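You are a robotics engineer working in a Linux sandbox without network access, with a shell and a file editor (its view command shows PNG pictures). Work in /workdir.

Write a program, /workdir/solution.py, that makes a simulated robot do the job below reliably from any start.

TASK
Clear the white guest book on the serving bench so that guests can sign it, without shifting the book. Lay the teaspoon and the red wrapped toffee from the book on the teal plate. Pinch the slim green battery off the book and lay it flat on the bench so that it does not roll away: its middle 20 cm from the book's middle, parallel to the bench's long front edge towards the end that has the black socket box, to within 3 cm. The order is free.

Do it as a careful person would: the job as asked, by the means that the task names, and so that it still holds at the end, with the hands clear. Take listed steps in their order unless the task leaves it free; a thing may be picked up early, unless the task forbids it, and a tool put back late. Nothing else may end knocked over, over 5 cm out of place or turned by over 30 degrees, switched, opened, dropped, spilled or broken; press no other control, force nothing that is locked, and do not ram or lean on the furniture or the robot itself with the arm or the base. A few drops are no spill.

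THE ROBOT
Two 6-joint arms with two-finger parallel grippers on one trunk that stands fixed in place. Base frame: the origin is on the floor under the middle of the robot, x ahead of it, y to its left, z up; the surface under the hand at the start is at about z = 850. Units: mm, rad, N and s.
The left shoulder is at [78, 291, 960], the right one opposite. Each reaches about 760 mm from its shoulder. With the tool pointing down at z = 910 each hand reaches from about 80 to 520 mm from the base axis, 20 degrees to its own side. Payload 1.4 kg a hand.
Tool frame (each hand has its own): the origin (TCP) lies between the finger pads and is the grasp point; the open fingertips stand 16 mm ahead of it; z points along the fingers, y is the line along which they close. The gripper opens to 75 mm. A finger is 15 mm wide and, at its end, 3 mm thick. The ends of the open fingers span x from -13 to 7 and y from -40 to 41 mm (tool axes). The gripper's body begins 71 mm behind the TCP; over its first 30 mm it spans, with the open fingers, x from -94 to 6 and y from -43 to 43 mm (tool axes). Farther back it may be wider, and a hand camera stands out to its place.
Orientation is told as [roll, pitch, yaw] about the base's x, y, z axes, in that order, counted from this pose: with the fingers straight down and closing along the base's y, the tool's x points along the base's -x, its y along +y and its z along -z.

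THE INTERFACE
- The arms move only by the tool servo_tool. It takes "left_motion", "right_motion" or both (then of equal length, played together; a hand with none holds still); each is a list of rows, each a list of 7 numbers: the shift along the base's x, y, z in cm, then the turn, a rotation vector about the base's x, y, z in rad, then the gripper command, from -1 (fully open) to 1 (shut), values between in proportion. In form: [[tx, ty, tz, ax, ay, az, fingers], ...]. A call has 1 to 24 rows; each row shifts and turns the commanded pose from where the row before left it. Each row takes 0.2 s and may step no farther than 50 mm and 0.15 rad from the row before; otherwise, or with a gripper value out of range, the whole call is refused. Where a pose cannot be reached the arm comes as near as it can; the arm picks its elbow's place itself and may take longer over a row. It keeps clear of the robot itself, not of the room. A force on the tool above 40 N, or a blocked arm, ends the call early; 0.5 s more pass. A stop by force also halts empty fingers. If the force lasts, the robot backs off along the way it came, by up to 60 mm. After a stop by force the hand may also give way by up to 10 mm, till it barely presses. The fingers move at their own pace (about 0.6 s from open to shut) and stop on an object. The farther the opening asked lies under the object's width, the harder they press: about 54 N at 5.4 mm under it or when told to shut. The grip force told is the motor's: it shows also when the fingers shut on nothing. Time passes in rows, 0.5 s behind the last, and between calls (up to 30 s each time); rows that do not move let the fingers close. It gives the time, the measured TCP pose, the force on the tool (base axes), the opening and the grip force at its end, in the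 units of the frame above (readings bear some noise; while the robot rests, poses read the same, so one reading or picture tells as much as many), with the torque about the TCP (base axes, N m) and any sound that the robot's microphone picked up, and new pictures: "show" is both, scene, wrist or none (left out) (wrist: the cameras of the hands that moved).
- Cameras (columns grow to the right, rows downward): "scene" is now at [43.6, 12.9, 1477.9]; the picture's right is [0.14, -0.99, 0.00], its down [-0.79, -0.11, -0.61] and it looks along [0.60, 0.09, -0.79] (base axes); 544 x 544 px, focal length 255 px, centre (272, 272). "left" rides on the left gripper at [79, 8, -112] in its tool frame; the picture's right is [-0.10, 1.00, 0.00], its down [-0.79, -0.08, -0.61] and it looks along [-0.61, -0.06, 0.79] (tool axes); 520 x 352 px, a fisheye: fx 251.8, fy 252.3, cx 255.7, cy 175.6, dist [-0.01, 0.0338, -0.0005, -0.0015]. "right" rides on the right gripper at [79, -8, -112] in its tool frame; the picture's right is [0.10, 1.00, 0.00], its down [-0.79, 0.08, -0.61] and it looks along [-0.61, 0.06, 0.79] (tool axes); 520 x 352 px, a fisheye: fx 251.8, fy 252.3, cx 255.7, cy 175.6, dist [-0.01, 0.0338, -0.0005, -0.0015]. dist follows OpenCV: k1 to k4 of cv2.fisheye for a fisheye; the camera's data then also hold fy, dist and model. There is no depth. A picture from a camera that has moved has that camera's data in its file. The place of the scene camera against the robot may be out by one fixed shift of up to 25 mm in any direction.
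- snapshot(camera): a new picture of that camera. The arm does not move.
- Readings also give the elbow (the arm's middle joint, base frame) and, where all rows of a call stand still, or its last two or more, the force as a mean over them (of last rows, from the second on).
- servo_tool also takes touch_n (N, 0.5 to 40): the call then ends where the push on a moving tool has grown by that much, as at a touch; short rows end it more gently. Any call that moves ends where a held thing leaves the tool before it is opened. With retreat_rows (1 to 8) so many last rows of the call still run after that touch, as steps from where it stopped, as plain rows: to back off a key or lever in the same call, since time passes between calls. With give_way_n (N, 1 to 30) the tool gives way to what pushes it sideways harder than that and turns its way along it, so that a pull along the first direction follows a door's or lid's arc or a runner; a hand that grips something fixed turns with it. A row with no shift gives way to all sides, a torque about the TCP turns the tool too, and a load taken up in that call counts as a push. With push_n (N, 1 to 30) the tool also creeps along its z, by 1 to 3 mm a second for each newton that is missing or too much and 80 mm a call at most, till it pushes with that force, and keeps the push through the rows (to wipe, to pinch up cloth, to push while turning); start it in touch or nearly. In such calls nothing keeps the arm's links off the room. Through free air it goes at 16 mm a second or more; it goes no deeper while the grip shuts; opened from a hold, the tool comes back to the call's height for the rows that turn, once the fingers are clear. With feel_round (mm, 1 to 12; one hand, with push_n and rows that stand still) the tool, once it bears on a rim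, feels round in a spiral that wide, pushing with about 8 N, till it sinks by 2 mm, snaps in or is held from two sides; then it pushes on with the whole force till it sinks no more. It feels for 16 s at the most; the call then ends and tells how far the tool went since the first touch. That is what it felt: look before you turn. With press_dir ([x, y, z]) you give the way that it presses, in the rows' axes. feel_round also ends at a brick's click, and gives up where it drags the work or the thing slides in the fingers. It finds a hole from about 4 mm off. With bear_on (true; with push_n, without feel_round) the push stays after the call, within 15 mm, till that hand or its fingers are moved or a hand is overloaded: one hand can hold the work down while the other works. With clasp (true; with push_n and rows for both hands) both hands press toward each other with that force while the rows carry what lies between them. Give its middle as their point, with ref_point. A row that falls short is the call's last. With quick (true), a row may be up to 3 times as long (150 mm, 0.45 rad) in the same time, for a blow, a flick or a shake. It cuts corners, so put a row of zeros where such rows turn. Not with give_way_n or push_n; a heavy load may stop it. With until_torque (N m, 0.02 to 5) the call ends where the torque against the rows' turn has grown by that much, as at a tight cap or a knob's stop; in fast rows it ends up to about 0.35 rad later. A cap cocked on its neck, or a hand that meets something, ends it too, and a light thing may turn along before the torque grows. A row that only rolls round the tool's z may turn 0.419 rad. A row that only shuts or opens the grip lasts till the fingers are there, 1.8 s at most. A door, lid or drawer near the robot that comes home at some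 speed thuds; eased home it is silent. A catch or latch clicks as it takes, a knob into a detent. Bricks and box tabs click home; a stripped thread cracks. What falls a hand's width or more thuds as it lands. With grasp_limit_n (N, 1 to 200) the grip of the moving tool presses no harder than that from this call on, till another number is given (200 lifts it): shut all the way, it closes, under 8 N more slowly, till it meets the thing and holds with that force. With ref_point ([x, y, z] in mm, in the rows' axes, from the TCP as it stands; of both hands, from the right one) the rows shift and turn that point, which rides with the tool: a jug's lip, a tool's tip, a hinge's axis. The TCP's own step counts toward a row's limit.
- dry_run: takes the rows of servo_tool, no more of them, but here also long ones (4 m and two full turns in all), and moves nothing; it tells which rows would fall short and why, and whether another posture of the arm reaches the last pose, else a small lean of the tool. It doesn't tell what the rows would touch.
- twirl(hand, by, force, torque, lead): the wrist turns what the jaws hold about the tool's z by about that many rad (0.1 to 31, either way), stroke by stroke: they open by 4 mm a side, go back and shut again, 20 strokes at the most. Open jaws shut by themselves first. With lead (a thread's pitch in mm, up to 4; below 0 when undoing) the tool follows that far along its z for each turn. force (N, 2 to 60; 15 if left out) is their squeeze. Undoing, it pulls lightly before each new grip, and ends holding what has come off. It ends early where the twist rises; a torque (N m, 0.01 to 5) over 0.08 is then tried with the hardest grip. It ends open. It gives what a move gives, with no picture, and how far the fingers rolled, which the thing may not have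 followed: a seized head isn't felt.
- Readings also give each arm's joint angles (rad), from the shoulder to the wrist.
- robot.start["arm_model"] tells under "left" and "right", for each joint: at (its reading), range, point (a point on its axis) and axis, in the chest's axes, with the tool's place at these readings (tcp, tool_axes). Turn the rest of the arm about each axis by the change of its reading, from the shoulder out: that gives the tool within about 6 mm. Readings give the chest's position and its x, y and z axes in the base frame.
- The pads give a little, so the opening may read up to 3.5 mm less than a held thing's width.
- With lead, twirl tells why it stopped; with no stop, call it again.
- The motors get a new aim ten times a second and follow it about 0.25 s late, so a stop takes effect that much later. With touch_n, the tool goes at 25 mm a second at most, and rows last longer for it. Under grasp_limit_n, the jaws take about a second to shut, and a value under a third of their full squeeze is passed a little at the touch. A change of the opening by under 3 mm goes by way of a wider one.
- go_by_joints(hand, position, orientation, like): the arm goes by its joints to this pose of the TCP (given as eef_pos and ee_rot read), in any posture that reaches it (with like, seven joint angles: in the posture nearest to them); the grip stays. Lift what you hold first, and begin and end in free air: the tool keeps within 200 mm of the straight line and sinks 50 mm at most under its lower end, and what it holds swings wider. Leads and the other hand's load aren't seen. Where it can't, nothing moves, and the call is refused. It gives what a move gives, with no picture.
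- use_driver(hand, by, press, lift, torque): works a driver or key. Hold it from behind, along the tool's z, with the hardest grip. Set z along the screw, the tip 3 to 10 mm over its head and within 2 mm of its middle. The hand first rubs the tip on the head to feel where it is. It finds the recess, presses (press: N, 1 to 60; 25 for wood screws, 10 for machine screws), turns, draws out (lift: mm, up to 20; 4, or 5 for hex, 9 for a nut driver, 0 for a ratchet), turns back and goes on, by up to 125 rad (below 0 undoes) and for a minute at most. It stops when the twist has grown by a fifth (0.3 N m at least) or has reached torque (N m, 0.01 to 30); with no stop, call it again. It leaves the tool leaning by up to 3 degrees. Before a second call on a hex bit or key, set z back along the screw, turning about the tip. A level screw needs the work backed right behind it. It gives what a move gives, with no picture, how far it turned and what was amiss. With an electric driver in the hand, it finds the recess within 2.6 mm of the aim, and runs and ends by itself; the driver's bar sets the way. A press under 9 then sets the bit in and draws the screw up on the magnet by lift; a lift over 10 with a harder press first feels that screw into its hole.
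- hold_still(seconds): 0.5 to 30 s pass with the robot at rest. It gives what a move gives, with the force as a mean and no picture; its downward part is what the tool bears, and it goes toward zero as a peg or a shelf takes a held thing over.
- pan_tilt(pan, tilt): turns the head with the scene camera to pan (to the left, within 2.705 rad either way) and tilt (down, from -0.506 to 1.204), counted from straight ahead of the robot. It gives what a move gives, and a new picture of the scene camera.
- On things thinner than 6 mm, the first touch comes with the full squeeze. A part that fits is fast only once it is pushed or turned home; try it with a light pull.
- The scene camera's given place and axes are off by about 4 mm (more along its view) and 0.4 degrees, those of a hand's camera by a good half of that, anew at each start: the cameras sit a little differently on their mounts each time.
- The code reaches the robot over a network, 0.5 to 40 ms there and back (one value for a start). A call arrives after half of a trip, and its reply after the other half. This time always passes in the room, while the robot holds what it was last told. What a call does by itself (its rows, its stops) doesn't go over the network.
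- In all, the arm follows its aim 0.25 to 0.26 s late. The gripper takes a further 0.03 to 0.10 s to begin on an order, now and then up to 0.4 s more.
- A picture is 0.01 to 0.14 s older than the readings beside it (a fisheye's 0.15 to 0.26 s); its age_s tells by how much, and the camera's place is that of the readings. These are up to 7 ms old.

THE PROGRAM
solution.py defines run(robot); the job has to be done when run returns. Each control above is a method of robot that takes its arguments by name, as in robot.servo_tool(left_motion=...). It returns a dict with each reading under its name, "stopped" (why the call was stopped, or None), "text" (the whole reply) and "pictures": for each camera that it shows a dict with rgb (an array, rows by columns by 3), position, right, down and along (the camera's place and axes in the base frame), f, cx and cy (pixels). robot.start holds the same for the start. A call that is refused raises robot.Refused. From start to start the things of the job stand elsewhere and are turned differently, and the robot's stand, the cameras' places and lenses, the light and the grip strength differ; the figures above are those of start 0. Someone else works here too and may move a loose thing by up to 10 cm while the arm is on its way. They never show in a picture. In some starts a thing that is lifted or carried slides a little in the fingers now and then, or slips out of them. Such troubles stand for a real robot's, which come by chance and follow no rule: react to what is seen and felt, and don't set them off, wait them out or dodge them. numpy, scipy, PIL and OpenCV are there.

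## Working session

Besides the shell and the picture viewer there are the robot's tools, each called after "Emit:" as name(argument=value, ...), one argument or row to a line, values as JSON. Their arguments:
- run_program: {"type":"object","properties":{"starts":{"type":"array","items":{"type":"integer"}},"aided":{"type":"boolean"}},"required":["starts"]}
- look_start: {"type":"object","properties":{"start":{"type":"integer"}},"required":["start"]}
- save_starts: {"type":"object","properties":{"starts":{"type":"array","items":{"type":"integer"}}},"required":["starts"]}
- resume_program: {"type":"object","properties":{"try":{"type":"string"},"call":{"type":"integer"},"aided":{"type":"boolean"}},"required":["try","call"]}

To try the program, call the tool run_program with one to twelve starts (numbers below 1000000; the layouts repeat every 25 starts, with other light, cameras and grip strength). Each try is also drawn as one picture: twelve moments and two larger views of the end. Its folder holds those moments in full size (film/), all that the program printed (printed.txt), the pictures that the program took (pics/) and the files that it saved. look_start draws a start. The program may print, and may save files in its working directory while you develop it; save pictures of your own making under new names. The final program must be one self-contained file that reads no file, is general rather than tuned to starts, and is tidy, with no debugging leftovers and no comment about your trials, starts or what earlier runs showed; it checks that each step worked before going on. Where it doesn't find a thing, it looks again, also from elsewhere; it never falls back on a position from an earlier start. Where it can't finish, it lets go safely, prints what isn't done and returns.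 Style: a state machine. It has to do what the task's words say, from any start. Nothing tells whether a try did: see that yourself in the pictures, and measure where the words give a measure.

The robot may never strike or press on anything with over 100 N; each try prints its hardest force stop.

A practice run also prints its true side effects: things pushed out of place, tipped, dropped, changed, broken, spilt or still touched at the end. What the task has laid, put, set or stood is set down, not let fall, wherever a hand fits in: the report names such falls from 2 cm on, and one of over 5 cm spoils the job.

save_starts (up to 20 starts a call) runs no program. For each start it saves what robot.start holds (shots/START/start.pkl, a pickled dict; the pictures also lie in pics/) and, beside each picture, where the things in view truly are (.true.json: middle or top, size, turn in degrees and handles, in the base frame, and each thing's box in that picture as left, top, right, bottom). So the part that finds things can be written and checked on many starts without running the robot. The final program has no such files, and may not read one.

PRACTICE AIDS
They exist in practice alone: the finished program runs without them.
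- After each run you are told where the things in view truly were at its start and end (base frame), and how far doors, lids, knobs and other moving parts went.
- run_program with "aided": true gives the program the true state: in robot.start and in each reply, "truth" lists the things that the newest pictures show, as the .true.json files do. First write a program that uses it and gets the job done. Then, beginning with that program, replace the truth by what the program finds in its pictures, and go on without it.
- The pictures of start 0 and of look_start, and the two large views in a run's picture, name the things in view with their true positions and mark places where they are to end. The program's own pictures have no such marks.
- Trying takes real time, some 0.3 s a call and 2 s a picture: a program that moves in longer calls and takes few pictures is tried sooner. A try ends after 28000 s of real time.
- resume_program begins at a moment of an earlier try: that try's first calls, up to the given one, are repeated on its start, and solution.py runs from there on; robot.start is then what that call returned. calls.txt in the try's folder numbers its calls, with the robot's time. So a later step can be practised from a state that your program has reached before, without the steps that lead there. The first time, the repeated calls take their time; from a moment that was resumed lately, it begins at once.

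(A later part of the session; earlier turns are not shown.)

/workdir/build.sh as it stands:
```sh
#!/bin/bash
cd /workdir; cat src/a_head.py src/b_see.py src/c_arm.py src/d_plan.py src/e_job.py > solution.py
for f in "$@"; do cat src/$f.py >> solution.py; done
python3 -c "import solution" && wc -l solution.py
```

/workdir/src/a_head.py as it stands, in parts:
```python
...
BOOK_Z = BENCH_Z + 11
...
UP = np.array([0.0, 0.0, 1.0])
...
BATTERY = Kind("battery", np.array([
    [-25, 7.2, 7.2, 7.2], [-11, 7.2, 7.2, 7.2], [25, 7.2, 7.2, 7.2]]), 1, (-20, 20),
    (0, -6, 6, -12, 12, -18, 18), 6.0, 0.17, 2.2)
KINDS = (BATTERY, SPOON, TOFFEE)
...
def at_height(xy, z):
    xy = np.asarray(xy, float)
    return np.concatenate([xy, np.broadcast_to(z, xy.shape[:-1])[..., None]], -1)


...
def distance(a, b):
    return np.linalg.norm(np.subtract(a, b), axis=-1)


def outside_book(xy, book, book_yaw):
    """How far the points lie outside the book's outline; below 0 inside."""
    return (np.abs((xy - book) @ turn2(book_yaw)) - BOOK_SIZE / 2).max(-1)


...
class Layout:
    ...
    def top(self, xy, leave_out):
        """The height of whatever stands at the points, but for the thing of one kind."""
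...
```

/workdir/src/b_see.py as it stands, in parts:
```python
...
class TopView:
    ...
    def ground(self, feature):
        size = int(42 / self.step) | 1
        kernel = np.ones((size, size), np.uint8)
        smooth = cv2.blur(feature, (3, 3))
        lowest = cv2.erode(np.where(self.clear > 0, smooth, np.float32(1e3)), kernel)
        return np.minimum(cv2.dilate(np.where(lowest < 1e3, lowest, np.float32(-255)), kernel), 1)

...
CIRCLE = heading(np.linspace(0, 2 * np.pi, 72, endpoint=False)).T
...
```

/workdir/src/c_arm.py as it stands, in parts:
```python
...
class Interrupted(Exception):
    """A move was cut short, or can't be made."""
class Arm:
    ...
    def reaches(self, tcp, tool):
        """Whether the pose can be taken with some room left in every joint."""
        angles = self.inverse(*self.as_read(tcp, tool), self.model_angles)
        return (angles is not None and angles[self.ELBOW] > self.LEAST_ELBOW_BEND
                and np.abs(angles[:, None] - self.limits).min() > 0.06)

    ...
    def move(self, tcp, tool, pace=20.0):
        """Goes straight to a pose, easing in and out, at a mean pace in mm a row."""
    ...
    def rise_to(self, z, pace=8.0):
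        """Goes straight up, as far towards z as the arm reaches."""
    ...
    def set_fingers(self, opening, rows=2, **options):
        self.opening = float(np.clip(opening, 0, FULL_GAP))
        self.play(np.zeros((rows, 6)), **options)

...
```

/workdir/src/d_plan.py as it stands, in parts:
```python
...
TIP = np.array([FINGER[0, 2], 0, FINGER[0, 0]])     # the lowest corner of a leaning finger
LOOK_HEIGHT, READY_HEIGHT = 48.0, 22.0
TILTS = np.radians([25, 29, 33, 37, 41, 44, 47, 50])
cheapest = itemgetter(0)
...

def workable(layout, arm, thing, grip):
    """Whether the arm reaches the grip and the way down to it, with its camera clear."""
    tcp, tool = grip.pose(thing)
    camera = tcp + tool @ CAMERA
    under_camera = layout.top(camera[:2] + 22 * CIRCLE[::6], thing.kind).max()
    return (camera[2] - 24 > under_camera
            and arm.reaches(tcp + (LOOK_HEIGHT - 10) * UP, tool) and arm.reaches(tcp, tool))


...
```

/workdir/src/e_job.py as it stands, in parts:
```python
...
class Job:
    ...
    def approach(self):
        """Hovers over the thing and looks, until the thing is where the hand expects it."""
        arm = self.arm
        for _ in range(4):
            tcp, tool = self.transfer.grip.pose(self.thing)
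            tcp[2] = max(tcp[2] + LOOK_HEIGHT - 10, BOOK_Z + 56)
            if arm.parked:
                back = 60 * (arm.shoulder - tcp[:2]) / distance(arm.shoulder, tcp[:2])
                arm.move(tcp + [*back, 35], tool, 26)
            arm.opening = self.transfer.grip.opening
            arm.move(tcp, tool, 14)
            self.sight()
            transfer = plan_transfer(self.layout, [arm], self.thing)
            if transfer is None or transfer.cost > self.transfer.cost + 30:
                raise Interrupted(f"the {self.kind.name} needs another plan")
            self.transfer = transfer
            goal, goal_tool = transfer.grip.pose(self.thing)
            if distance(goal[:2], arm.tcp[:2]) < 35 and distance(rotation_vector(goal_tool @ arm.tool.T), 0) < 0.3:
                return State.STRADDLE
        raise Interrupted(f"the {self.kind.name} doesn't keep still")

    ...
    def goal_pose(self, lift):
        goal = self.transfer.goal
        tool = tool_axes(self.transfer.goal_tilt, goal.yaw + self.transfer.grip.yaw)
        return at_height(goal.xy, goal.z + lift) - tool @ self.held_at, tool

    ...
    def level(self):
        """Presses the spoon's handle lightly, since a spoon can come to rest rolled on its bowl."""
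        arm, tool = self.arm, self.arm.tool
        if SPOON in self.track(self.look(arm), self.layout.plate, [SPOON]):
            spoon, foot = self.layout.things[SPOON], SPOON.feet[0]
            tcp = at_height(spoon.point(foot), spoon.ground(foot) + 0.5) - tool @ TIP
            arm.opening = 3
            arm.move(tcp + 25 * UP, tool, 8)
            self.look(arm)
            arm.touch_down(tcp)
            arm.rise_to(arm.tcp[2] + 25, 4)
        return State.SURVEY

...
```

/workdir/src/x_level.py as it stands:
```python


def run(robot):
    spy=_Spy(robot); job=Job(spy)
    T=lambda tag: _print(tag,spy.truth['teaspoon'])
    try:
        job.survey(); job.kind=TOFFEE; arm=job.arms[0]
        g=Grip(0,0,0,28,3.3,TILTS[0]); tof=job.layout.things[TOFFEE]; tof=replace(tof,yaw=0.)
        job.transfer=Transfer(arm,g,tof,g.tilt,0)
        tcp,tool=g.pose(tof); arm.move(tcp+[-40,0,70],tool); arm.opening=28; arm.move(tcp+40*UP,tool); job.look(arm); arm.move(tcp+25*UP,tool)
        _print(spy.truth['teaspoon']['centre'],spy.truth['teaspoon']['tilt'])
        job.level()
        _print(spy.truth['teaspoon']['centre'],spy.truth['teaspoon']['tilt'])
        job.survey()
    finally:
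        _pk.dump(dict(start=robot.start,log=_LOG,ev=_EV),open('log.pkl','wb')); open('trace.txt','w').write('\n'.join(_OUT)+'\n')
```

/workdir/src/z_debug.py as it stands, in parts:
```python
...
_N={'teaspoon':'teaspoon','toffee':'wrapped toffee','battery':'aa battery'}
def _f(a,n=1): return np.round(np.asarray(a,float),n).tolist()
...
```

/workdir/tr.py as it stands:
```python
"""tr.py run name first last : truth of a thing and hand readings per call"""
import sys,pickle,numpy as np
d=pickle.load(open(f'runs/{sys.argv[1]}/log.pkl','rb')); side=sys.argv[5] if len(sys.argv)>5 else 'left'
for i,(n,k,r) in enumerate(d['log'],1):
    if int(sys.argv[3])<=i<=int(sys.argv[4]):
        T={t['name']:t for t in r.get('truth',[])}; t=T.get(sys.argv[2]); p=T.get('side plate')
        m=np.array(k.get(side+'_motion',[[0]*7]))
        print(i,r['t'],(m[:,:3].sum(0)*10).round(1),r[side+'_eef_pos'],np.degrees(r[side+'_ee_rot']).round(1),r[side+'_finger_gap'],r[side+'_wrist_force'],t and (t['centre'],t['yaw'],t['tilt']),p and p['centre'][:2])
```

Emit:
resume_program(
  try="018_start16",
  call=117,
  aided=true,
)

```text
start 16: the program crashed; ended at 166 s after 0 calls; force stops 0; side effects: teaspoon doesn't lie flat; picture: runs/019_start16/film.png
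truly, at the start (base frame, mm): teaspoon middle [459.0, 104.0, 868.0], turned 0.0 degrees; side plate middle [432.0, 258.0, 860.0], turned 177.0 degrees; wrapped toffee middle [459.0, 49.0, 867.0], turned 0.0 degrees; aa battery middle [459.0, -26.0, 868.0], turned 0.0 degrees; serving bench left end top [460.0, 50.0, 850.0], turned 0.0 degrees; tea bag middle [625.0, -390.0, 853.0]; tea bag middle [615.0, -465.0, 853.0]; top serving bench drawer middle [607.0, -250.0, 660.0], slid to 0.0 (shut 0.0, open 638.0); guest book middle [459.0, 34.0, 855.0], turned 0.0 degrees; mug middle [680.0, -540.0, 897.0], turned -110.0 degrees; milk jug middle [780.0, -380.0, 900.0], turned -100.0 degrees; sugar bowl middle [800.0, -230.0, 878.0], turned 0.0 degrees; mug middle [660.0, -670.0, 897.0], turned -60.0 degrees; kitchen scale tare button middle [624.0, 340.0, 869.0], slid to -0.0 (shut 0.0, open 2.0)
truly, at the end (base frame, mm): teaspoon middle [440.0, 259.0, 863.0], turned 1.0 degrees; side plate middle [432.0, 258.0, 860.0], turned 177.0 degrees; wrapped toffee middle [434.0, 212.0, 862.0], turned 0.0 degrees; aa battery middle [465.0, -166.0, 857.0], turned 0.0 degrees; serving bench left end top [460.0, 50.0, 850.0], turned 0.0 degrees; tea bag middle [615.0, -465.0, 853.0]; tea bag middle [625.0, -390.0, 853.0]; mug middle [680.0, -540.0, 897.0], turned -110.0 degrees; mug middle [660.0, -670.0, 897.0], turned -60.0 degrees; kitchen scale middle [710.0, 395.0, 859.0], turned -90.0 degrees
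truly, parts that move: top serving bench drawer slides from 0 (shut) to 638 (open) mm: 0 at the start, 0 to 0 on the way, 0 at the end; kitchen scale tare button slides from 0 (shut) to 2 (open) mm: -0 at the start, -0 to -0 on the way, -0 at the end; white lantern door turns from 0 (shut) to 120 (open) degrees: 0 at the start, 0 to 0 on the way, 0 at the end; white lantern carry ring turns from 0 (shut) to 95 (open) degrees: 0 at the start, 0 to 0 on the way, 0 at the end; left serving bench door turns from 0 (shut) to 108 (open) degrees: 0 at the start, 0 to 0 on the way, 0 at the end
Traceback (most recent call last):
  File "solution.py", line 1365, in run
    spy=_Spy(robot); job=Job(spy)
                         ~~~^^^^^
  File "solution.py", line 1022, in __init__
    self.arms = [Arm(robot, side) for side in ("left", "right")]
                 ~~~^^^^^^^^^^^^^
  File "solution.py", line 635, in __init__
    camera, (tcp, tool) = View(robot.start["pictures"][side]), self.read_pose
                               ~~~~~~~~~~~~~~~~~~~~~~~^^^^^^
KeyError: 'left'
```

Emit:
resume_program(
  try="018_start19",
  call=106,
  aided=true,
)

```text
start 19: the program crashed; ended at 154 s after 0 calls; force stops 0; side effects: none; picture: runs/020_start19/film.png
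truly, at the start (base frame, mm): teaspoon middle [512.0, 95.0, 868.0], turned 0.0 degrees; side plate middle [520.0, 240.0, 860.0], turned 0.0 degrees; wrapped toffee middle [512.0, 40.0, 867.0], turned 0.0 degrees; aa battery middle [512.0, -35.0, 868.0], turned 0.0 degrees; serving bench left end top [510.0, 0.0, 850.0], turned 0.0 degrees; tea bag middle [675.0, -440.0, 853.0]; guest book middle [512.0, 25.0, 855.0], turned 0.0 degrees; tea bag middle [665.0, -515.0, 853.0]; top serving bench drawer middle [657.0, -300.0, 660.0], slid to 0.0 (shut 0.0, open 638.0); kitchen scale tare button middle [674.0, 290.0, 869.0], slid to -0.0 (shut 0.0, open 2.0); mug middle [730.0, -590.0, 897.0], turned -110.0 degrees
truly, at the end (base frame, mm): teaspoon middle [528.0, 239.0, 863.0], turned -2.0 degrees; side plate middle [520.0, 240.0, 860.0], turned 0.0 degrees; aa battery middle [516.0, -177.0, 857.0], turned 0.0 degrees; serving bench left end top [510.0, 0.0, 850.0], turned 0.0 degrees; tea bag middle [665.0, -515.0, 853.0]; tea bag middle [675.0, -440.0, 853.0]
truly, parts that move: top serving bench drawer slides from 0 (shut) to 638 (open) mm: 0 at the start, 0 to 0 on the way, 0 at the end; kitchen scale tare button slides from 0 (shut) to 2 (open) mm: -0 at the start, -0 to -0 on the way, -0 at the end; white lantern door turns from 0 (shut) to 120 (open) degrees: 0 at the start, 0 to 0 on the way, 0 at the end; white lantern carry ring turns from 0 (shut) to 95 (open) degrees: 0 at the start, 0 to 0 on the way, 0 at the end; left serving bench door turns from 0 (shut) to 108 (open) degrees: 0 at the start, 0 to 0 on the way, 0 at the end
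Traceback (most recent call last):
  File "solution.py", line 1365, in run
    spy=_Spy(robot); job=Job(spy)
                         ~~~^^^^^
  File "solution.py", line 1022, in __init__
    self.arms = [Arm(robot, side) for side in ("left", "right")]
                 ~~~^^^^^^^^^^^^^
  File "solution.py", line 635, in __init__
    camera, (tcp, tool) = View(robot.start["pictures"][side]), self.read_pose
                               ~~~~~~~~~~~~~~~~~~~~~~~^^^^^^
KeyError: 'left'
```

```bash
cd /workdir && sed -i "s/^    spy=_Spy(robot); job=Job(spy)$/    for s in ('left','right'): robot.start.setdefault('pictures',{})[s]=robot.snapshot(camera=s)['pictures'][s]\n    spy=_Spy(robot); job=Job(spy)/" src/x_level.py && ./build.sh z_debug x_level
```

```text
1378 solution.py
```

Emit:
resume_program(
  try="018_start16",
  call=117,
  aided=true,
)

```text
start 16: the program ran to its end; ended at 202 s after 32 calls; force stops 0; side effects: none; picture: runs/021_start16/film.png
truly, at the start (base frame, mm): teaspoon middle [459.0, 104.0, 868.0], turned 0.0 degrees; side plate middle [432.0, 258.0, 860.0], turned 177.0 degrees; wrapped toffee middle [459.0, 49.0, 867.0], turned 0.0 degrees; aa battery middle [459.0, -26.0, 868.0], turned 0.0 degrees; serving bench left end top [460.0, 50.0, 850.0], turned 0.0 degrees; tea bag middle [625.0, -390.0, 853.0]; tea bag middle [615.0, -465.0, 853.0]; top serving bench drawer middle [607.0, -250.0, 660.0], slid to 0.0 (shut 0.0, open 638.0); guest book middle [459.0, 34.0, 855.0], turned 0.0 degrees; mug middle [680.0, -540.0, 897.0], turned -110.0 degrees; milk jug middle [780.0, -380.0, 900.0], turned -100.0 degrees; sugar bowl middle [800.0, -230.0, 878.0], turned 0.0 degrees; mug middle [660.0, -670.0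, 897.0], turned -60.0 degrees; kitchen scale tare button middle [624.0, 340.0, 869.0], slid to -0.0 (shut 0.0, open 2.0)
truly, at the end (base frame, mm): teaspoon middle [441.0, 261.0, 864.0], turned 1.0 degrees; side plate middle [432.0, 258.0, 860.0], turned 177.0 degrees; wrapped toffee middle [434.0, 211.0, 862.0], turned 0.0 degrees; aa battery middle [465.0, -166.0, 857.0], turned 0.0 degrees; serving bench left end top [460.0, 50.0, 850.0], turned 0.0 degrees; tea bag middle [615.0, -465.0, 853.0]; tea bag middle [625.0, -390.0, 853.0]; mug middle [680.0, -540.0, 897.0], turned -110.0 degrees; mug middle [660.0, -670.0, 897.0], turned -60.0 degrees; kitchen scale middle [710.0, 395.0, 859.0], turned -90.0 degrees
truly, parts that move: top serving bench drawer slides from 0 (shut) to 638 (open) mm: 0 at the start, 0 to 0 on the way, 0 at the end; kitchen scale tare button slides from 0 (shut) to 2 (open) mm: -0 at the start, -0 to -0 on the way, -0 at the end; white lantern door turns from 0 (shut) to 120 (open) degrees: 0 at the start, 0 to 0 on the way, 0 at the end; white lantern carry ring turns from 0 (shut) to 95 (open) degrees: 0 at the start, 0 to 0 on the way, 0 at the end; left serving bench door turns from 0 (shut) to 108 (open) degrees: 0 at the start, 0 to 0 on the way, 0 at the end
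[440.0, 259.0, 863.0] 18
[441.0, 261.0, 864.0] 2
```

```bash
cd /workdir && python3 tr.py 021_start16 teaspoon 8 32 | cut -c1-175; sed -n '/LEVEL/,$p' runs/021_start16/trace.txt | grep -v shift | cut -c1-140; python3 ov.py 021_start16
```

```text
8 178.8 [ -1.9  19.4 -26.9] [432.5, 215.5, 895.5] [  3.8 -22.   -5.6] 27.7 [0.0, -1.0, 2.5] ([440.0, 259.0, 863.0], 1.0, 18) [432.0, 258.0]
9 179.5 [0. 0. 0.] [432.5, 215.6, 895.5] [  3.9 -21.9  -5.6] 27.7 [-0.1, 0.0, 1.8] ([440.0, 259.0, 863.0], 1.0, 18) [432.0, 258.0]
10 183.2 [-46.5  45.6   6. ] [385.8, 263.5, 893.5] [  3.4 -22.2  -5.5] 3.2 [3.5, -0.7, 0.2] ([440.0, 259.0, 863.0], 1.0, 18) [432.0, 258.0]
11 183.9 [0. 0. 0.] [385.8, 263.5, 893.5] [  3.4 -22.2  -5.5] 3.2 [2.2, -0.7, -0.7] ([440.0, 259.0, 863.0], 1.0, 18) [432.0, 258.0]
12 185.0 [-0.6 -1.1 -3.5] [384.5, 263.0, 891.5] [  3.4 -22.2  -5.6] 3.2 [2.2, -0.5, 0.5] ([440.0, 259.0, 863.0], 1.0, 18) [432.0, 258.0]
13 185.7 [ 0.1 -0.9 -3.5] [385.2, 262.7, 889.7] [  3.4 -22.5  -5.7] 3.2 [2.2, 0.5, 1.4] ([440.0, 259.0, 863.0], 1.0, 18) [432.0, 258.0]
14 186.4 [-0.3 -0.7 -3.5] [385.7, 261.9, 887.9] [  3.3 -22.8  -5.8] 3.2 [1.2, 0.9, 0.7] ([440.0, 259.0, 863.0], 1.0, 18) [432.0, 258.0]
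15 187.2 [-0.5 -0.3 -3.5] [385.9, 261.9, 886.0] [  3.3 -23.1  -5.8] 3.2 [2.3, -0.8, 2.6] ([440.0, 259.0, 863.0], 1.0, 18) [432.0, 258.0]
16 187.9 [-0.6 -0.3 -3.5] [384.3, 261.5, 882.4] [  3.3 -23.   -5.8] 3.2 [0.0, 1.4, 2.7] ([440.0, 259.0, 863.0], 1.0, 18) [432.0, 258.0]
17 188.6 [ 0.2 -0.1 -3.5] [385.0, 260.4, 878.5] [  3.3 -23.   -5.9] 3.2 [0.0, 0.7, 1.3] ([440.0, 259.0, 863.0], 1.0, 18) [432.0, 258.0]
18 189.3 [-0.2  0.4 -3.5] [383.8, 260.9, 875.6] [  3.3 -23.1  -5.9] 3.2 [-0.5, 0.4, 2.1] ([440.0, 259.0, 863.0], 1.0, 18) [432.0, 258.0]
19 190.0 [ 0.4  0.2 -2. ] [384.5, 260.8, 873.2] [  3.3 -23.1  -5.9] 3.2 [-0.2, -0.8, 1.7] ([440.0, 259.0, 863.0], 1.0, 18) [432.0, 258.0]
20 190.7 [ 0.  0. -2.] [384.9, 260.9, 870.9] [  3.3 -23.1  -5.9] 3.2 [0.8, -0.1, 2.0] ([440.0, 261.0, 863.0], 1.0, 2) [432.0, 258.0]
21 191.5 [ 0.  0. -2.] [385.0, 261.2, 870.7] [  3.3 -23.2  -5.8] 3.2 [1.2, -0.3, 3.2] ([440.0, 261.0, 863.0], 1.0, 3) [432.0, 258.0]
22 192.2 [ 0.  0. -2.] [385.5, 260.5, 870.8] [  3.3 -23.3  -5.9] 3.2 [1.4, 0.5, 5.3] ([440.0, 261.0, 863.0], 1.0, 3) [432.0, 258.0]
23 192.9 [ 0.  0. -2.] [385.8, 260.8, 870.7] [  3.3 -23.4  -5.8] 3.2 [-0.2, -0.7, 6.4] ([441.0, 261.0, 863.0], 1.0, 3) [432.0, 258.0]
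24 193.6 [ 0.  0. -2.] [386.3, 260.7, 870.3] [  3.3 -23.6  -5.8] 3.2 [0.3, 0.8, 9.2] ([441.0, 261.0, 863.0], 1.0, 3) [432.0, 258.0]
25 194.3 [0.  0.  7.4] [386.4, 260.7, 870.7] [  3.3 -23.6  -5.8] 3.2 [1.1, -0.3, 1.9] ([441.0, 261.0, 863.0], 1.0, 3) [432.0, 258.0]
26 196.3 [ 6.6 -1.  35.3] [388.5, 260.1, 895.6] [  3.1 -24.1  -5.7] 3.2 [-0.2, 0.2, -2.6] ([441.0, 261.0, 864.0], 1.0, 2) [432.0, 258.0]
27 197.8 [ 0.6 -0.1 33.8] [388.5, 260.3, 928.6] [  3.1 -24.   -5.8] 3.2 [0.5, 0.0, -3.7] ([441.0, 261.0, 864.0], 1.0, 2) [432.0, 258.0]
28 199.1 [-74.2  12.8  28.9] [319.8, 271.6, 965.6] [  3.1 -24.7  -5.6] 3.2 [3.1, -1.1, 1.2] ([441.0, 261.0, 864.0], 1.0, 2) [432.0, 258.0]
29 201.4 [-22.8 194.9  38. ] [293.2, 465.4, 1002.3] [ 4.  -9.  11.9] 75.2 [0.8, -1.0, 0.8] ([441.0, 261.0, 864.0], 1.0, 2) [432.0, 258.0]
30 202.4 [0 0 0] [293.0, 465.7, 1002.2] [ 4. -9. 12.] 75.2 [-0.6, -1.8, -0.3] ([441.0, 261.0, 864.0], 1.0, 2) [432.0, 258.0]
[178.8 #8] LEVEL
    look 9 [-4.6, -17.0, 5.8] [-3.6, -2.9, 4.3] plate [-26.1, 223.6] 73 44 off 0  
      move [381.0, 246.0, 900.0] err [-0.2, 0.6, -0.3] [-0.1, -0.4, 0.0] elbow 2.09
    look 11 [-3.2, -15.3, 6.6] [-3.2, -2.8, 4.3] plate [-26.1, 223.6] 80 58 off 0  
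      touch True z-expected [1.7, -0.6, 2.7] [10.5, 7.6, 5.2, 2.9, 2.7, 2.8, 2.7, 2.3, 2.7]
      move [383.0, 245.0, 902.0] err [2.1, -0.6, -0.1] [-0.2, -0.5, 0.0] elbow 2.11
[196.3 #26] SURVEY
      move [385.0, 245.0, 936.0] err [0.0, 0.2, -0.8] [0.0, 0.1, -0.2] elbow 2.01
      move [316.0, 257.0, 971.0] err [0.3, -0.4, 1.2] [-0.0, -0.7, 0.3] elbow 2.13
      move [290.0, 450.0, 1010.0] err [-0.0, 0.1, -1.1] [-0.0, 0.6, -0.2] elbow 1.67
    survey book [455.1, 21.5] edge 0.0 139.0 tof [437.0, 210.9] 1.9 z856 s0.00 (true [434.0, 211.0, 862.0] 0 tilt 0) | bat [463.0, -166.5] -
[7, 9, 11]
```

```bash
cd /workdir && cat > edit.py <<'EOF'
def sub(path,pairs):
    s=open(path).read()
    for a,b in pairs:
        assert s.count(a)==1,(path,a,s.count(a))
        s=s.replace(a,b)
    open(path,'w').write(s)
EOF
python3 - <<'EOF'
from edit import sub
sub('src/e_job.py',[("spoon.ground(foot) + 0.5)","spoon.ground(foot) + 1.5)"),
("""            tcp[2] = max(tcp[2] + LOOK_HEIGHT - 10, BOOK_Z + 56)
""","""            tcp = hover(tcp)
""")])
sub('src/d_plan.py',[("LOOK_HEIGHT, READY_HEIGHT = 48.0, 22.0\n","READY_HEIGHT = 22.0\n"),
("""    return (camera[2] - 24 > under_camera
            and arm.reaches(tcp + (LOOK_HEIGHT - 10) * UP, tool) and arm.reaches(tcp, tool))
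""","""    return camera[2] - 24 > under_camera and arm.reaches(hover(tcp), tool) and arm.reaches(tcp, tool)
"""),
("def workable(",'''def hover(tcp):
    """The point over a grip from which the hand first looks."""
    return at_height(tcp[:2], max(tcp[2] + 36, BOOK_Z + 56))


def workable(''')])
EOF
cat > src/x_drop.py <<'EOF'


_carry=Job.carry; _DROPPED=set()
def _drop_carry(self):
    arm,L=self.arm,self.layout
    if self.kind in _DROPPED: return _carry(self)
    _DROPPED.add(self.kind)
    rng=np.random.default_rng(int(abs(self.robot.start['left_eef_pos'][0]*1000+self.robot.start['left_eef_pos'][1]*10))+KINDS.index(self.kind))
    goal,start=self.transfer.goal,arm.tcp+arm.tool@self.held_at
    line=np.linspace(start[:2],goal.xy,200); out=outside_book(line,L.book,L.book_yaw)
    ok=(out>-12)&((out<45) if self.kind is BATTERY else distance(line,L.plate)>62)
    spot=line[rng.choice(np.flatnonzero(ok))]
    clear_z=L.top(line[:,None,None]+np.multiply.outer(np.linspace(0,self.kind.stations[-1,0]+15,8),CIRCLE[::4]),self.kind).max()+14
    arm.rise_to(arm.tcp[2]+clear_z-start[2],5)
    tcp,tool=self.goal_pose(clear_z-goal.z); arm.move(tcp+np.r_[spot-goal.xy,0],tool,13)
    arm.set_fingers(arm.gap+10,4); arm.set_fingers(0,4)
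    t=self.robot.truth[_N[self.kind.name]]; T=self.robot.truth
    _print('DROP',self.kind.name,'outside book',_f(outside_book(np.array(t['centre'][:2]),np.array(T['guest book']['centre'][:2]),0)),'from plate',_f(distance(t['centre'][:2],T['side plate']['centre'][:2])),t['centre'],t['yaw'],t['tilt'])
    raise Interrupted('test drop')
Job.carry=_drop_carry
EOF
./build.sh z_debug x_drop
```

```text
1385 solution.py
```

Emit:
run_program(
  starts=[16,19,21,23,9,2],
  aided=true,
)

```text
start 16: the program ran to its end; ended at 183 s after 119 calls; force stops 0; side effects: teaspoon doesn't lie flat; teaspoon was let fall 4 cm into its place; picture: runs/022_start16/film.png
truly, at the start (base frame, mm): teaspoon middle [459.0, 104.0, 868.0], turned 0.0 degrees; side plate middle [432.0, 258.0, 860.0], turned 177.0 degrees; wrapped toffee middle [459.0, 49.0, 867.0], turned 0.0 degrees; aa battery middle [459.0, -26.0, 868.0], turned 0.0 degrees; serving bench left end top [460.0, 50.0, 850.0], turned 0.0 degrees; tea bag middle [625.0, -390.0, 853.0]; tea bag middle [615.0, -465.0, 853.0]; top serving bench drawer middle [607.0, -250.0, 660.0], slid to 0.0 (shut 0.0, open 638.0); guest book middle [459.0, 34.0, 855.0], turned 0.0 degrees; mug middle [680.0, -540.0, 897.0], turned -110.0 degrees; milk jug middle [780.0, -380.0, 900.0], turned -100.0 degrees; sugar bowl middle [800.0, -230.0, 878.0], turned 0.0 degrees; mug middle [660.0, -670.0, 897.0], turned -60.0 degrees; kitchen scale tare button middle [624.0, 340.0, 869.0], slid to -0.0 (shut 0.0, open 2.0)
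truly, at the end (base frame, mm): teaspoon middle [453.0, 153.0, 857.0], turned -2.0 degrees; side plate middle [432.0, 258.0, 860.0], turned 177.0 degrees; wrapped toffee middle [443.0, 143.0, 863.0], turned -3.0 degrees; aa battery middle [465.0, -168.0, 857.0], turned 0.0 degrees; serving bench left end top [460.0, 50.0, 850.0], turned 0.0 degrees; tea bag middle [615.0, -465.0, 853.0]; tea bag middle [625.0, -390.0, 853.0]; kitchen scale tare button middle [624.0, 340.0, 869.0], slid to -0.0 (shut 0.0, open 2.0); mug middle [680.0, -540.0, 897.0], turned -110.0 degrees; mug middle [660.0, -670.0, 897.0], turned -60.0 degrees; kitchen scale middle [710.0, 395.0, 859.0], turned -90.0 degrees
truly, parts that move: top serving bench drawer slides from 0 (shut) to 638 (open) mm: 0 at the start, 0 to 0 on the way, 0 at the end; kitchen scale tare button slides from 0 (shut) to 2 (open) mm: -0 at the start, -0 to -0 on the way, -0 at the end; white lantern door turns from 0 (shut) to 120 (open) degrees: 0 at the start, 0 to 0 on the way, 0 at the end; white lantern carry ring turns from 0 (shut) to 95 (open) degrees: 0 at the start, 0 to 0 on the way, 0 at the end
DROP battery outside book -11.5 from plate 315.9 [456.0, -57.0, 868.0] 0.0 39
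carry: test drop
DROP teaspoon outside book 15.5 from plate 108.1 [453.0, 152.0, 857.0] -2.0 13
carry: test drop
DROP toffee outside book 6.5 from plate 115.5 [443.0, 143.0, 863.0] -3.0 49
carry: test drop
Not done: teaspoon, toffee

start 19: the program ran to its end; ended at 271 s after 196 calls; force stops 0; side effects: none; picture: runs/022_start19/film.png
truly, at the start (base frame, mm): teaspoon middle [512.0, 95.0, 868.0], turned 0.0 degrees; side plate middle [520.0, 240.0, 860.0], turned 0.0 degrees; wrapped toffee middle [512.0, 40.0, 867.0], turned 0.0 degrees; aa battery middle [512.0, -35.0, 868.0], turned 0.0 degrees; serving bench left end top [510.0, 0.0, 850.0], turned 0.0 degrees; tea bag middle [675.0, -440.0, 853.0]; guest book middle [512.0, 25.0, 855.0], turned 0.0 degrees; tea bag middle [665.0, -515.0, 853.0]; top serving bench drawer middle [657.0, -300.0, 660.0], slid to 0.0 (shut 0.0, open 638.0); kitchen scale tare button middle [674.0, 290.0, 869.0], slid to -0.0 (shut 0.0, open 2.0); mug middle [730.0, -590.0, 897.0], turned -110.0 degrees
truly, at the end (base frame, mm): teaspoon middle [529.0, 238.0, 863.0], turned -5.0 degrees; side plate middle [520.0, 240.0, 860.0], turned 0.0 degrees; wrapped toffee middle [523.0, 195.0, 862.0], turned -10.0 degrees; aa battery middle [517.0, -175.0, 857.0], turned -1.0 degrees; serving bench left end top [510.0, 0.0, 850.0], turned 0.0 degrees; tea bag middle [665.0, -515.0, 853.0]; tea bag middle [675.0, -440.0, 853.0]; kitchen scale tare button middle [674.0, 290.0, 869.0], slid to -0.0 (shut 0.0, open 2.0)
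truly, parts that move: top serving bench drawer slides from 0 (shut) to 638 (open) mm: 0 at the start, 0 to 0 on the way, 0 at the end; kitchen scale tare button slides from 0 (shut) to 2 (open) mm: -0 at the start, -0 to -0 on the way, -0 at the end; white lantern door turns from 0 (shut) to 120 (open) degrees: 0 at the start, 0 to 0 on the way, 0 at the end; white lantern carry ring turns from 0 (shut) to 95 (open) degrees: 0 at the start, 0 to 0 on the way, 0 at the end; left serving bench door turns from 0 (shut) to 108 (open) degrees: 0 at the start, 0 to 0 on the way, 0 at the end
DROP battery outside book 45.5 from plate 363.0 [515.0, -123.0, 857.0] 0.0 4
carry: test drop
DROP teaspoon outside book 60.5 from plate 52.5 [513.0, 188.0, 869.0] -3.0 29
carry: test drop
DROP toffee outside book 54.5 from plate 58.1 [523.0, 182.0, 862.0] -9.0 180
carry: test drop
Done: the book is clear and all things are in place.

start 21: the program ran to its end; ended at 330 s after 204 calls; force stops 0; side effects: teaspoon doesn't lie flat; teaspoon was let fall 2 cm into its place; picture: runs/022_start21/film.png
truly, at the start (base frame, mm): teaspoon middle [564.0, 91.0, 868.0], turned 0.0 degrees; side plate middle [549.0, 260.0, 860.0], turned 73.0 degrees; wrapped toffee middle [564.0, 36.0, 867.0], turned 0.0 degrees; aa battery middle [564.0, -39.0, 868.0], turned 0.0 degrees; serving bench left end top [560.0, 0.0, 850.0], turned 0.0 degrees; guest book middle [564.0, 21.0, 855.0], turned 0.0 degrees
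truly, at the end (base frame, mm): teaspoon middle [562.0, 136.0, 857.0], turned 2.0 degrees; side plate middle [549.0, 260.0, 860.0], turned 73.0 degrees; wrapped toffee middle [551.0, 214.0, 862.0], turned 0.0 degrees; aa battery middle [566.0, -178.0, 857.0], turned 0.0 degrees; serving bench left end top [560.0, 0.0, 850.0], turned 0.0 degrees
truly, parts that move: white lantern door turns from 0 (shut) to 120 (open) degrees: 0 at the start, 0 to 0 on the way, 0 at the end; top serving bench drawer slides from 0 (shut) to 638 (open) mm: 0 at the start, 0 to 0 on the way, 0 at the end; white lantern carry ring turns from 0 (shut) to 95 (open) degrees: 0 at the start, 0 to 0 on the way, 0 at the end; kitchen scale tare button slides from 0 (shut) to 2 (open) mm: -0 at the start, -0 to -0 on the way, -0 at the end; left serving bench door turns from 0 (shut) to 108 (open) degrees: 0 at the start, 0 to 0 on the way, 0 at the end
   !! 31.2 ["right joints allow a turn about the tool's z of: [1.745, -2.443]", 'stopped in row 7 (right hand): the held thing left the tool; the commanded pose is now the measured one']
carry: stopped in row 7 (right hand): the held thing left the tool; the commanded pose is now the measured one
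DROP teaspoon outside book 12.5 from plate 124.7 [562.0, 136.0, 857.0] 2.0 13
carry: test drop
DROP toffee outside book -6.5 from plate 143.1 [554.0, 117.0, 867.0] 0.0 0
carry: test drop
approach: the teaspoon needs another plan
approach: the teaspoon needs another plan
approach: the teaspoon needs another plan
approach: the teaspoon needs another plan
approach: the teaspoon needs another plan
Not done: teaspoon

start 23: the program ran to its end; ended at 213 s after 139 calls; force stops 0; side effects: teaspoon was let fall 4 cm into its place; picture: runs/022_start23/film.png
truly, at the start (base frame, mm): teaspoon middle [455.0, -9.0, 868.0], turned 0.0 degrees; side plate middle [402.0, 209.0, 860.0], turned -178.0 degrees; wrapped toffee middle [455.0, -64.0, 867.0], turned 0.0 degrees; aa battery middle [455.0, -139.0, 868.0], turned 0.0 degrees; serving bench left end top [460.0, -50.0, 850.0], turned 0.0 degrees; guest book middle [455.0, -79.0, 855.0], turned 0.0 degrees; kitchen scale tare button middle [624.0, 240.0, 869.0], slid to -0.0 (shut 0.0, open 2.0); kitchen scale middle [710.0, 295.0, 859.0], turned -90.0 degrees
truly, at the end (base frame, mm): teaspoon middle [427.0, 104.0, 857.0], turned 0.0 degrees; side plate middle [402.0, 209.0, 860.0], turned -178.0 degrees; wrapped toffee middle [379.0, 170.0, 862.0], turned -101.0 degrees; aa battery middle [462.0, -279.0, 857.0], turned 1.0 degrees; serving bench left end top [460.0, -50.0, 850.0], turned 0.0 degrees; tea bag middle [625.0, -490.0, 853.0]; tea bag middle [615.0, -565.0, 853.0]; kitchen scale tare button middle [624.0, 240.0, 869.0], slid to -0.0 (shut 0.0, open 2.0); guest book middle [455.0, -79.0, 855.0], turned 0.0 degrees; mug middle [680.0, -640.0, 897.0], turned -110.0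 degrees
truly, parts that move: kitchen scale tare button slides from 0 (shut) to 2 (open) mm: -0 at the start, -0 to -0 on the way, -0 at the end; top serving bench drawer slides from 0 (shut) to 638 (open) mm: 0 at the start, 0 to 0 on the way, 0 at the end; white lantern door turns from 0 (shut) to 120 (open) degrees: 0 at the start, 0 to 0 on the way, 0 at the end; white lantern carry ring turns from 0 (shut) to 95 (open) degrees: 0 at the start, 0 to 0 on the way, 0 at the end; cream candle button slides from 0 (shut) to 2 (open) mm: -0 at the start, -0 to -0 on the way, -0 at the end; left serving bench door turns from 0 (shut) to 108 (open) degrees: 0 at the start, 0 to 0 on the way, 0 at the end
DROP battery outside book -11.5 from plate 382.6 [454.0, -170.0, 868.0] 0.0 0
carry: test drop
DROP teaspoon outside book 80.5 from plate 107.9 [427.0, 104.0, 857.0] 0.0 5
carry: test drop
DROP toffee outside book 28.5 from plate 159.1 [376.0, 52.0, 856.0] -101.0 0
carry: test drop
Not done: teaspoon

start 9: the program ran to its end; ended at 475 s after 330 calls; force stops 0; side effects: none; picture: runs/022_start9/film.png
truly, at the start (base frame, mm): teaspoon middle [556.0, 15.0, 868.0], turned 0.0 degrees; side plate middle [520.0, 189.0, 860.0], turned -17.0 degrees; wrapped toffee middle [556.0, -40.0, 867.0], turned 0.0 degrees; aa battery middle [556.0, -115.0, 868.0], turned 0.0 degrees; serving bench left end top [560.0, -50.0, 850.0], turned 0.0 degrees; guest book middle [556.0, -55.0, 855.0], turned 0.0 degrees
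truly, at the end (base frame, mm): teaspoon middle [534.0, 192.0, 864.0], turned 0.0 degrees; side plate middle [521.0, 189.0, 860.0], turned -17.0 degrees; wrapped toffee middle [521.0, 143.0, 862.0], turned 13.0 degrees; aa battery middle [561.0, -253.0, 857.0], turned -1.0 degrees; serving bench left end top [560.0, -50.0, 850.0], turned 0.0 degrees
truly, parts that move: top serving bench drawer slides from 0 (shut) to 638 (open) mm: 0 at the start, 0 to 0 on the way, 0 at the end; white lantern door turns from 0 (shut) to 120 (open) degrees: 0 at the start, 0 to 0 on the way, 0 at the end; kitchen scale tare button slides from 0 (shut) to 2 (open) mm: -0 at the start, -0 to -0 on the way, -0 at the end; white lantern carry ring turns from 0 (shut) to 95 (open) degrees: 0 at the start, 0 to 0 on the way, 0 at the end; left serving bench door turns from 0 (shut) to 108 (open) degrees: 0 at the start, 0 to 0 on the way, 0 at the end
DROP battery outside book 57.5 from plate 405.6 [556.0, -215.0, 857.0] -1.0 29
carry: test drop
straddle: something is in the fingers' way
   !! 153.3 ["left joints allow a turn about the tool's z of: [2.618, -1.571]", 'stopped in row 6 (left hand): the held thing left the tool; the commanded pose is now the measured one']
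carry: stopped in row 6 (left hand): the held thing left the tool; the commanded pose is now the measured one
   !! 225.5 ["left joints allow a turn about the tool's z of: [2.793, -1.396]", 'stopped in row 12 (left hand): the held thing left the tool; the commanded pose is now the measured one']
carry: stopped in row 12 (left hand): the held thing left the tool; the commanded pose is now the measured one
DROP toffee outside book 83.5 from plate 58.0 [523.0, 131.0, 862.0] 13.0 0
carry: test drop
Done: the book is clear and all things are in place.

start 2: the program ran to its end; ended at 222 s after 147 calls; force stops 0; side effects: teaspoon doesn't lie flat; teaspoon was let fall 2 cm into its place; picture: runs/022_start2/film.png
truly, at the start (base frame, mm): teaspoon middle [532.0, 49.0, 868.0], turned 0.0 degrees; side plate middle [471.0, 235.0, 860.0], turned 165.0 degrees; wrapped toffee middle [532.0, -6.0, 867.0], turned 0.0 degrees; aa battery middle [532.0, -81.0, 868.0], turned 0.0 degrees; serving bench left end top [510.0, 0.0, 850.0], turned 0.0 degrees; kitchen scale tare button middle [674.0, 290.0, 869.0], slid to -0.0 (shut 0.0, open 2.0); guest book middle [532.0, -21.0, 855.0], turned 0.0 degrees; tea bag middle [675.0, -440.0, 853.0]; top serving bench drawer middle [657.0, -300.0, 660.0], slid to 0.0 (shut 0.0, open 638.0); tea bag middle [665.0, -515.0, 853.0]; kitchen scale middle [760.0, 345.0, 859.0], turned -90.0 degrees; white lantern door middle [802.0, 170.0, 942.0], turned to 0.0 degrees (shut 0.0, open 120.0); mug middle [730.0, -590.0, 897.0], turned -110.0 degrees; left serving bench door middle [391.0, 193.0, 450.0], turned to 0.0 degrees (shut 0.0, open 108.0)
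truly, at the end (base frame, mm): teaspoon middle [499.0, 150.0, 870.0], turned -15.0 degrees; side plate middle [471.0, 235.0, 860.0], turned 165.0 degrees; wrapped toffee middle [514.0, 212.0, 862.0], turned 0.0 degrees; aa battery middle [539.0, -224.0, 857.0], turned -1.0 degrees; serving bench left end top [510.0, 0.0, 850.0], turned 0.0 degrees; tea bag middle [665.0, -515.0, 853.0]; tea bag middle [675.0, -440.0, 853.0]; kitchen scale tare button middle [674.0, 290.0, 869.0], slid to -0.0 (shut 0.0, open 2.0)
truly, parts that move: kitchen scale tare button slides from 0 (shut) to 2 (open) mm: -0 at the start, -0 to -0 on the way, -0 at the end; top serving bench drawer slides from 0 (shut) to 638 (open) mm: 0 at the start, 0 to 0 on the way, 0 at the end; white lantern door turns from 0 (shut) to 120 (open) degrees: 0 at the start, 0 to 0 on the way, 0 at the end; left serving bench door turns from 0 (shut) to 108 (open) degrees: 0 at the start, 0 to 0 on the way, 0 at the end; white lantern carry ring turns from 0 (shut) to 95 (open) degrees: 0 at the start, 0 to 0 on the way, 0 at the end
DROP battery outside book 29.5 from plate 392.6 [531.0, -153.0, 857.0] 0.0 2
carry: test drop
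DROP teaspoon outside book 68.5 from plate 89.5 [499.0, 150.0, 870.0] -15.0 16
carry: test drop
DROP toffee outside book -1.5 from plate 163.8 [524.0, 80.0, 867.0] 1.0 0
carry: test drop
Not done: teaspoon
```

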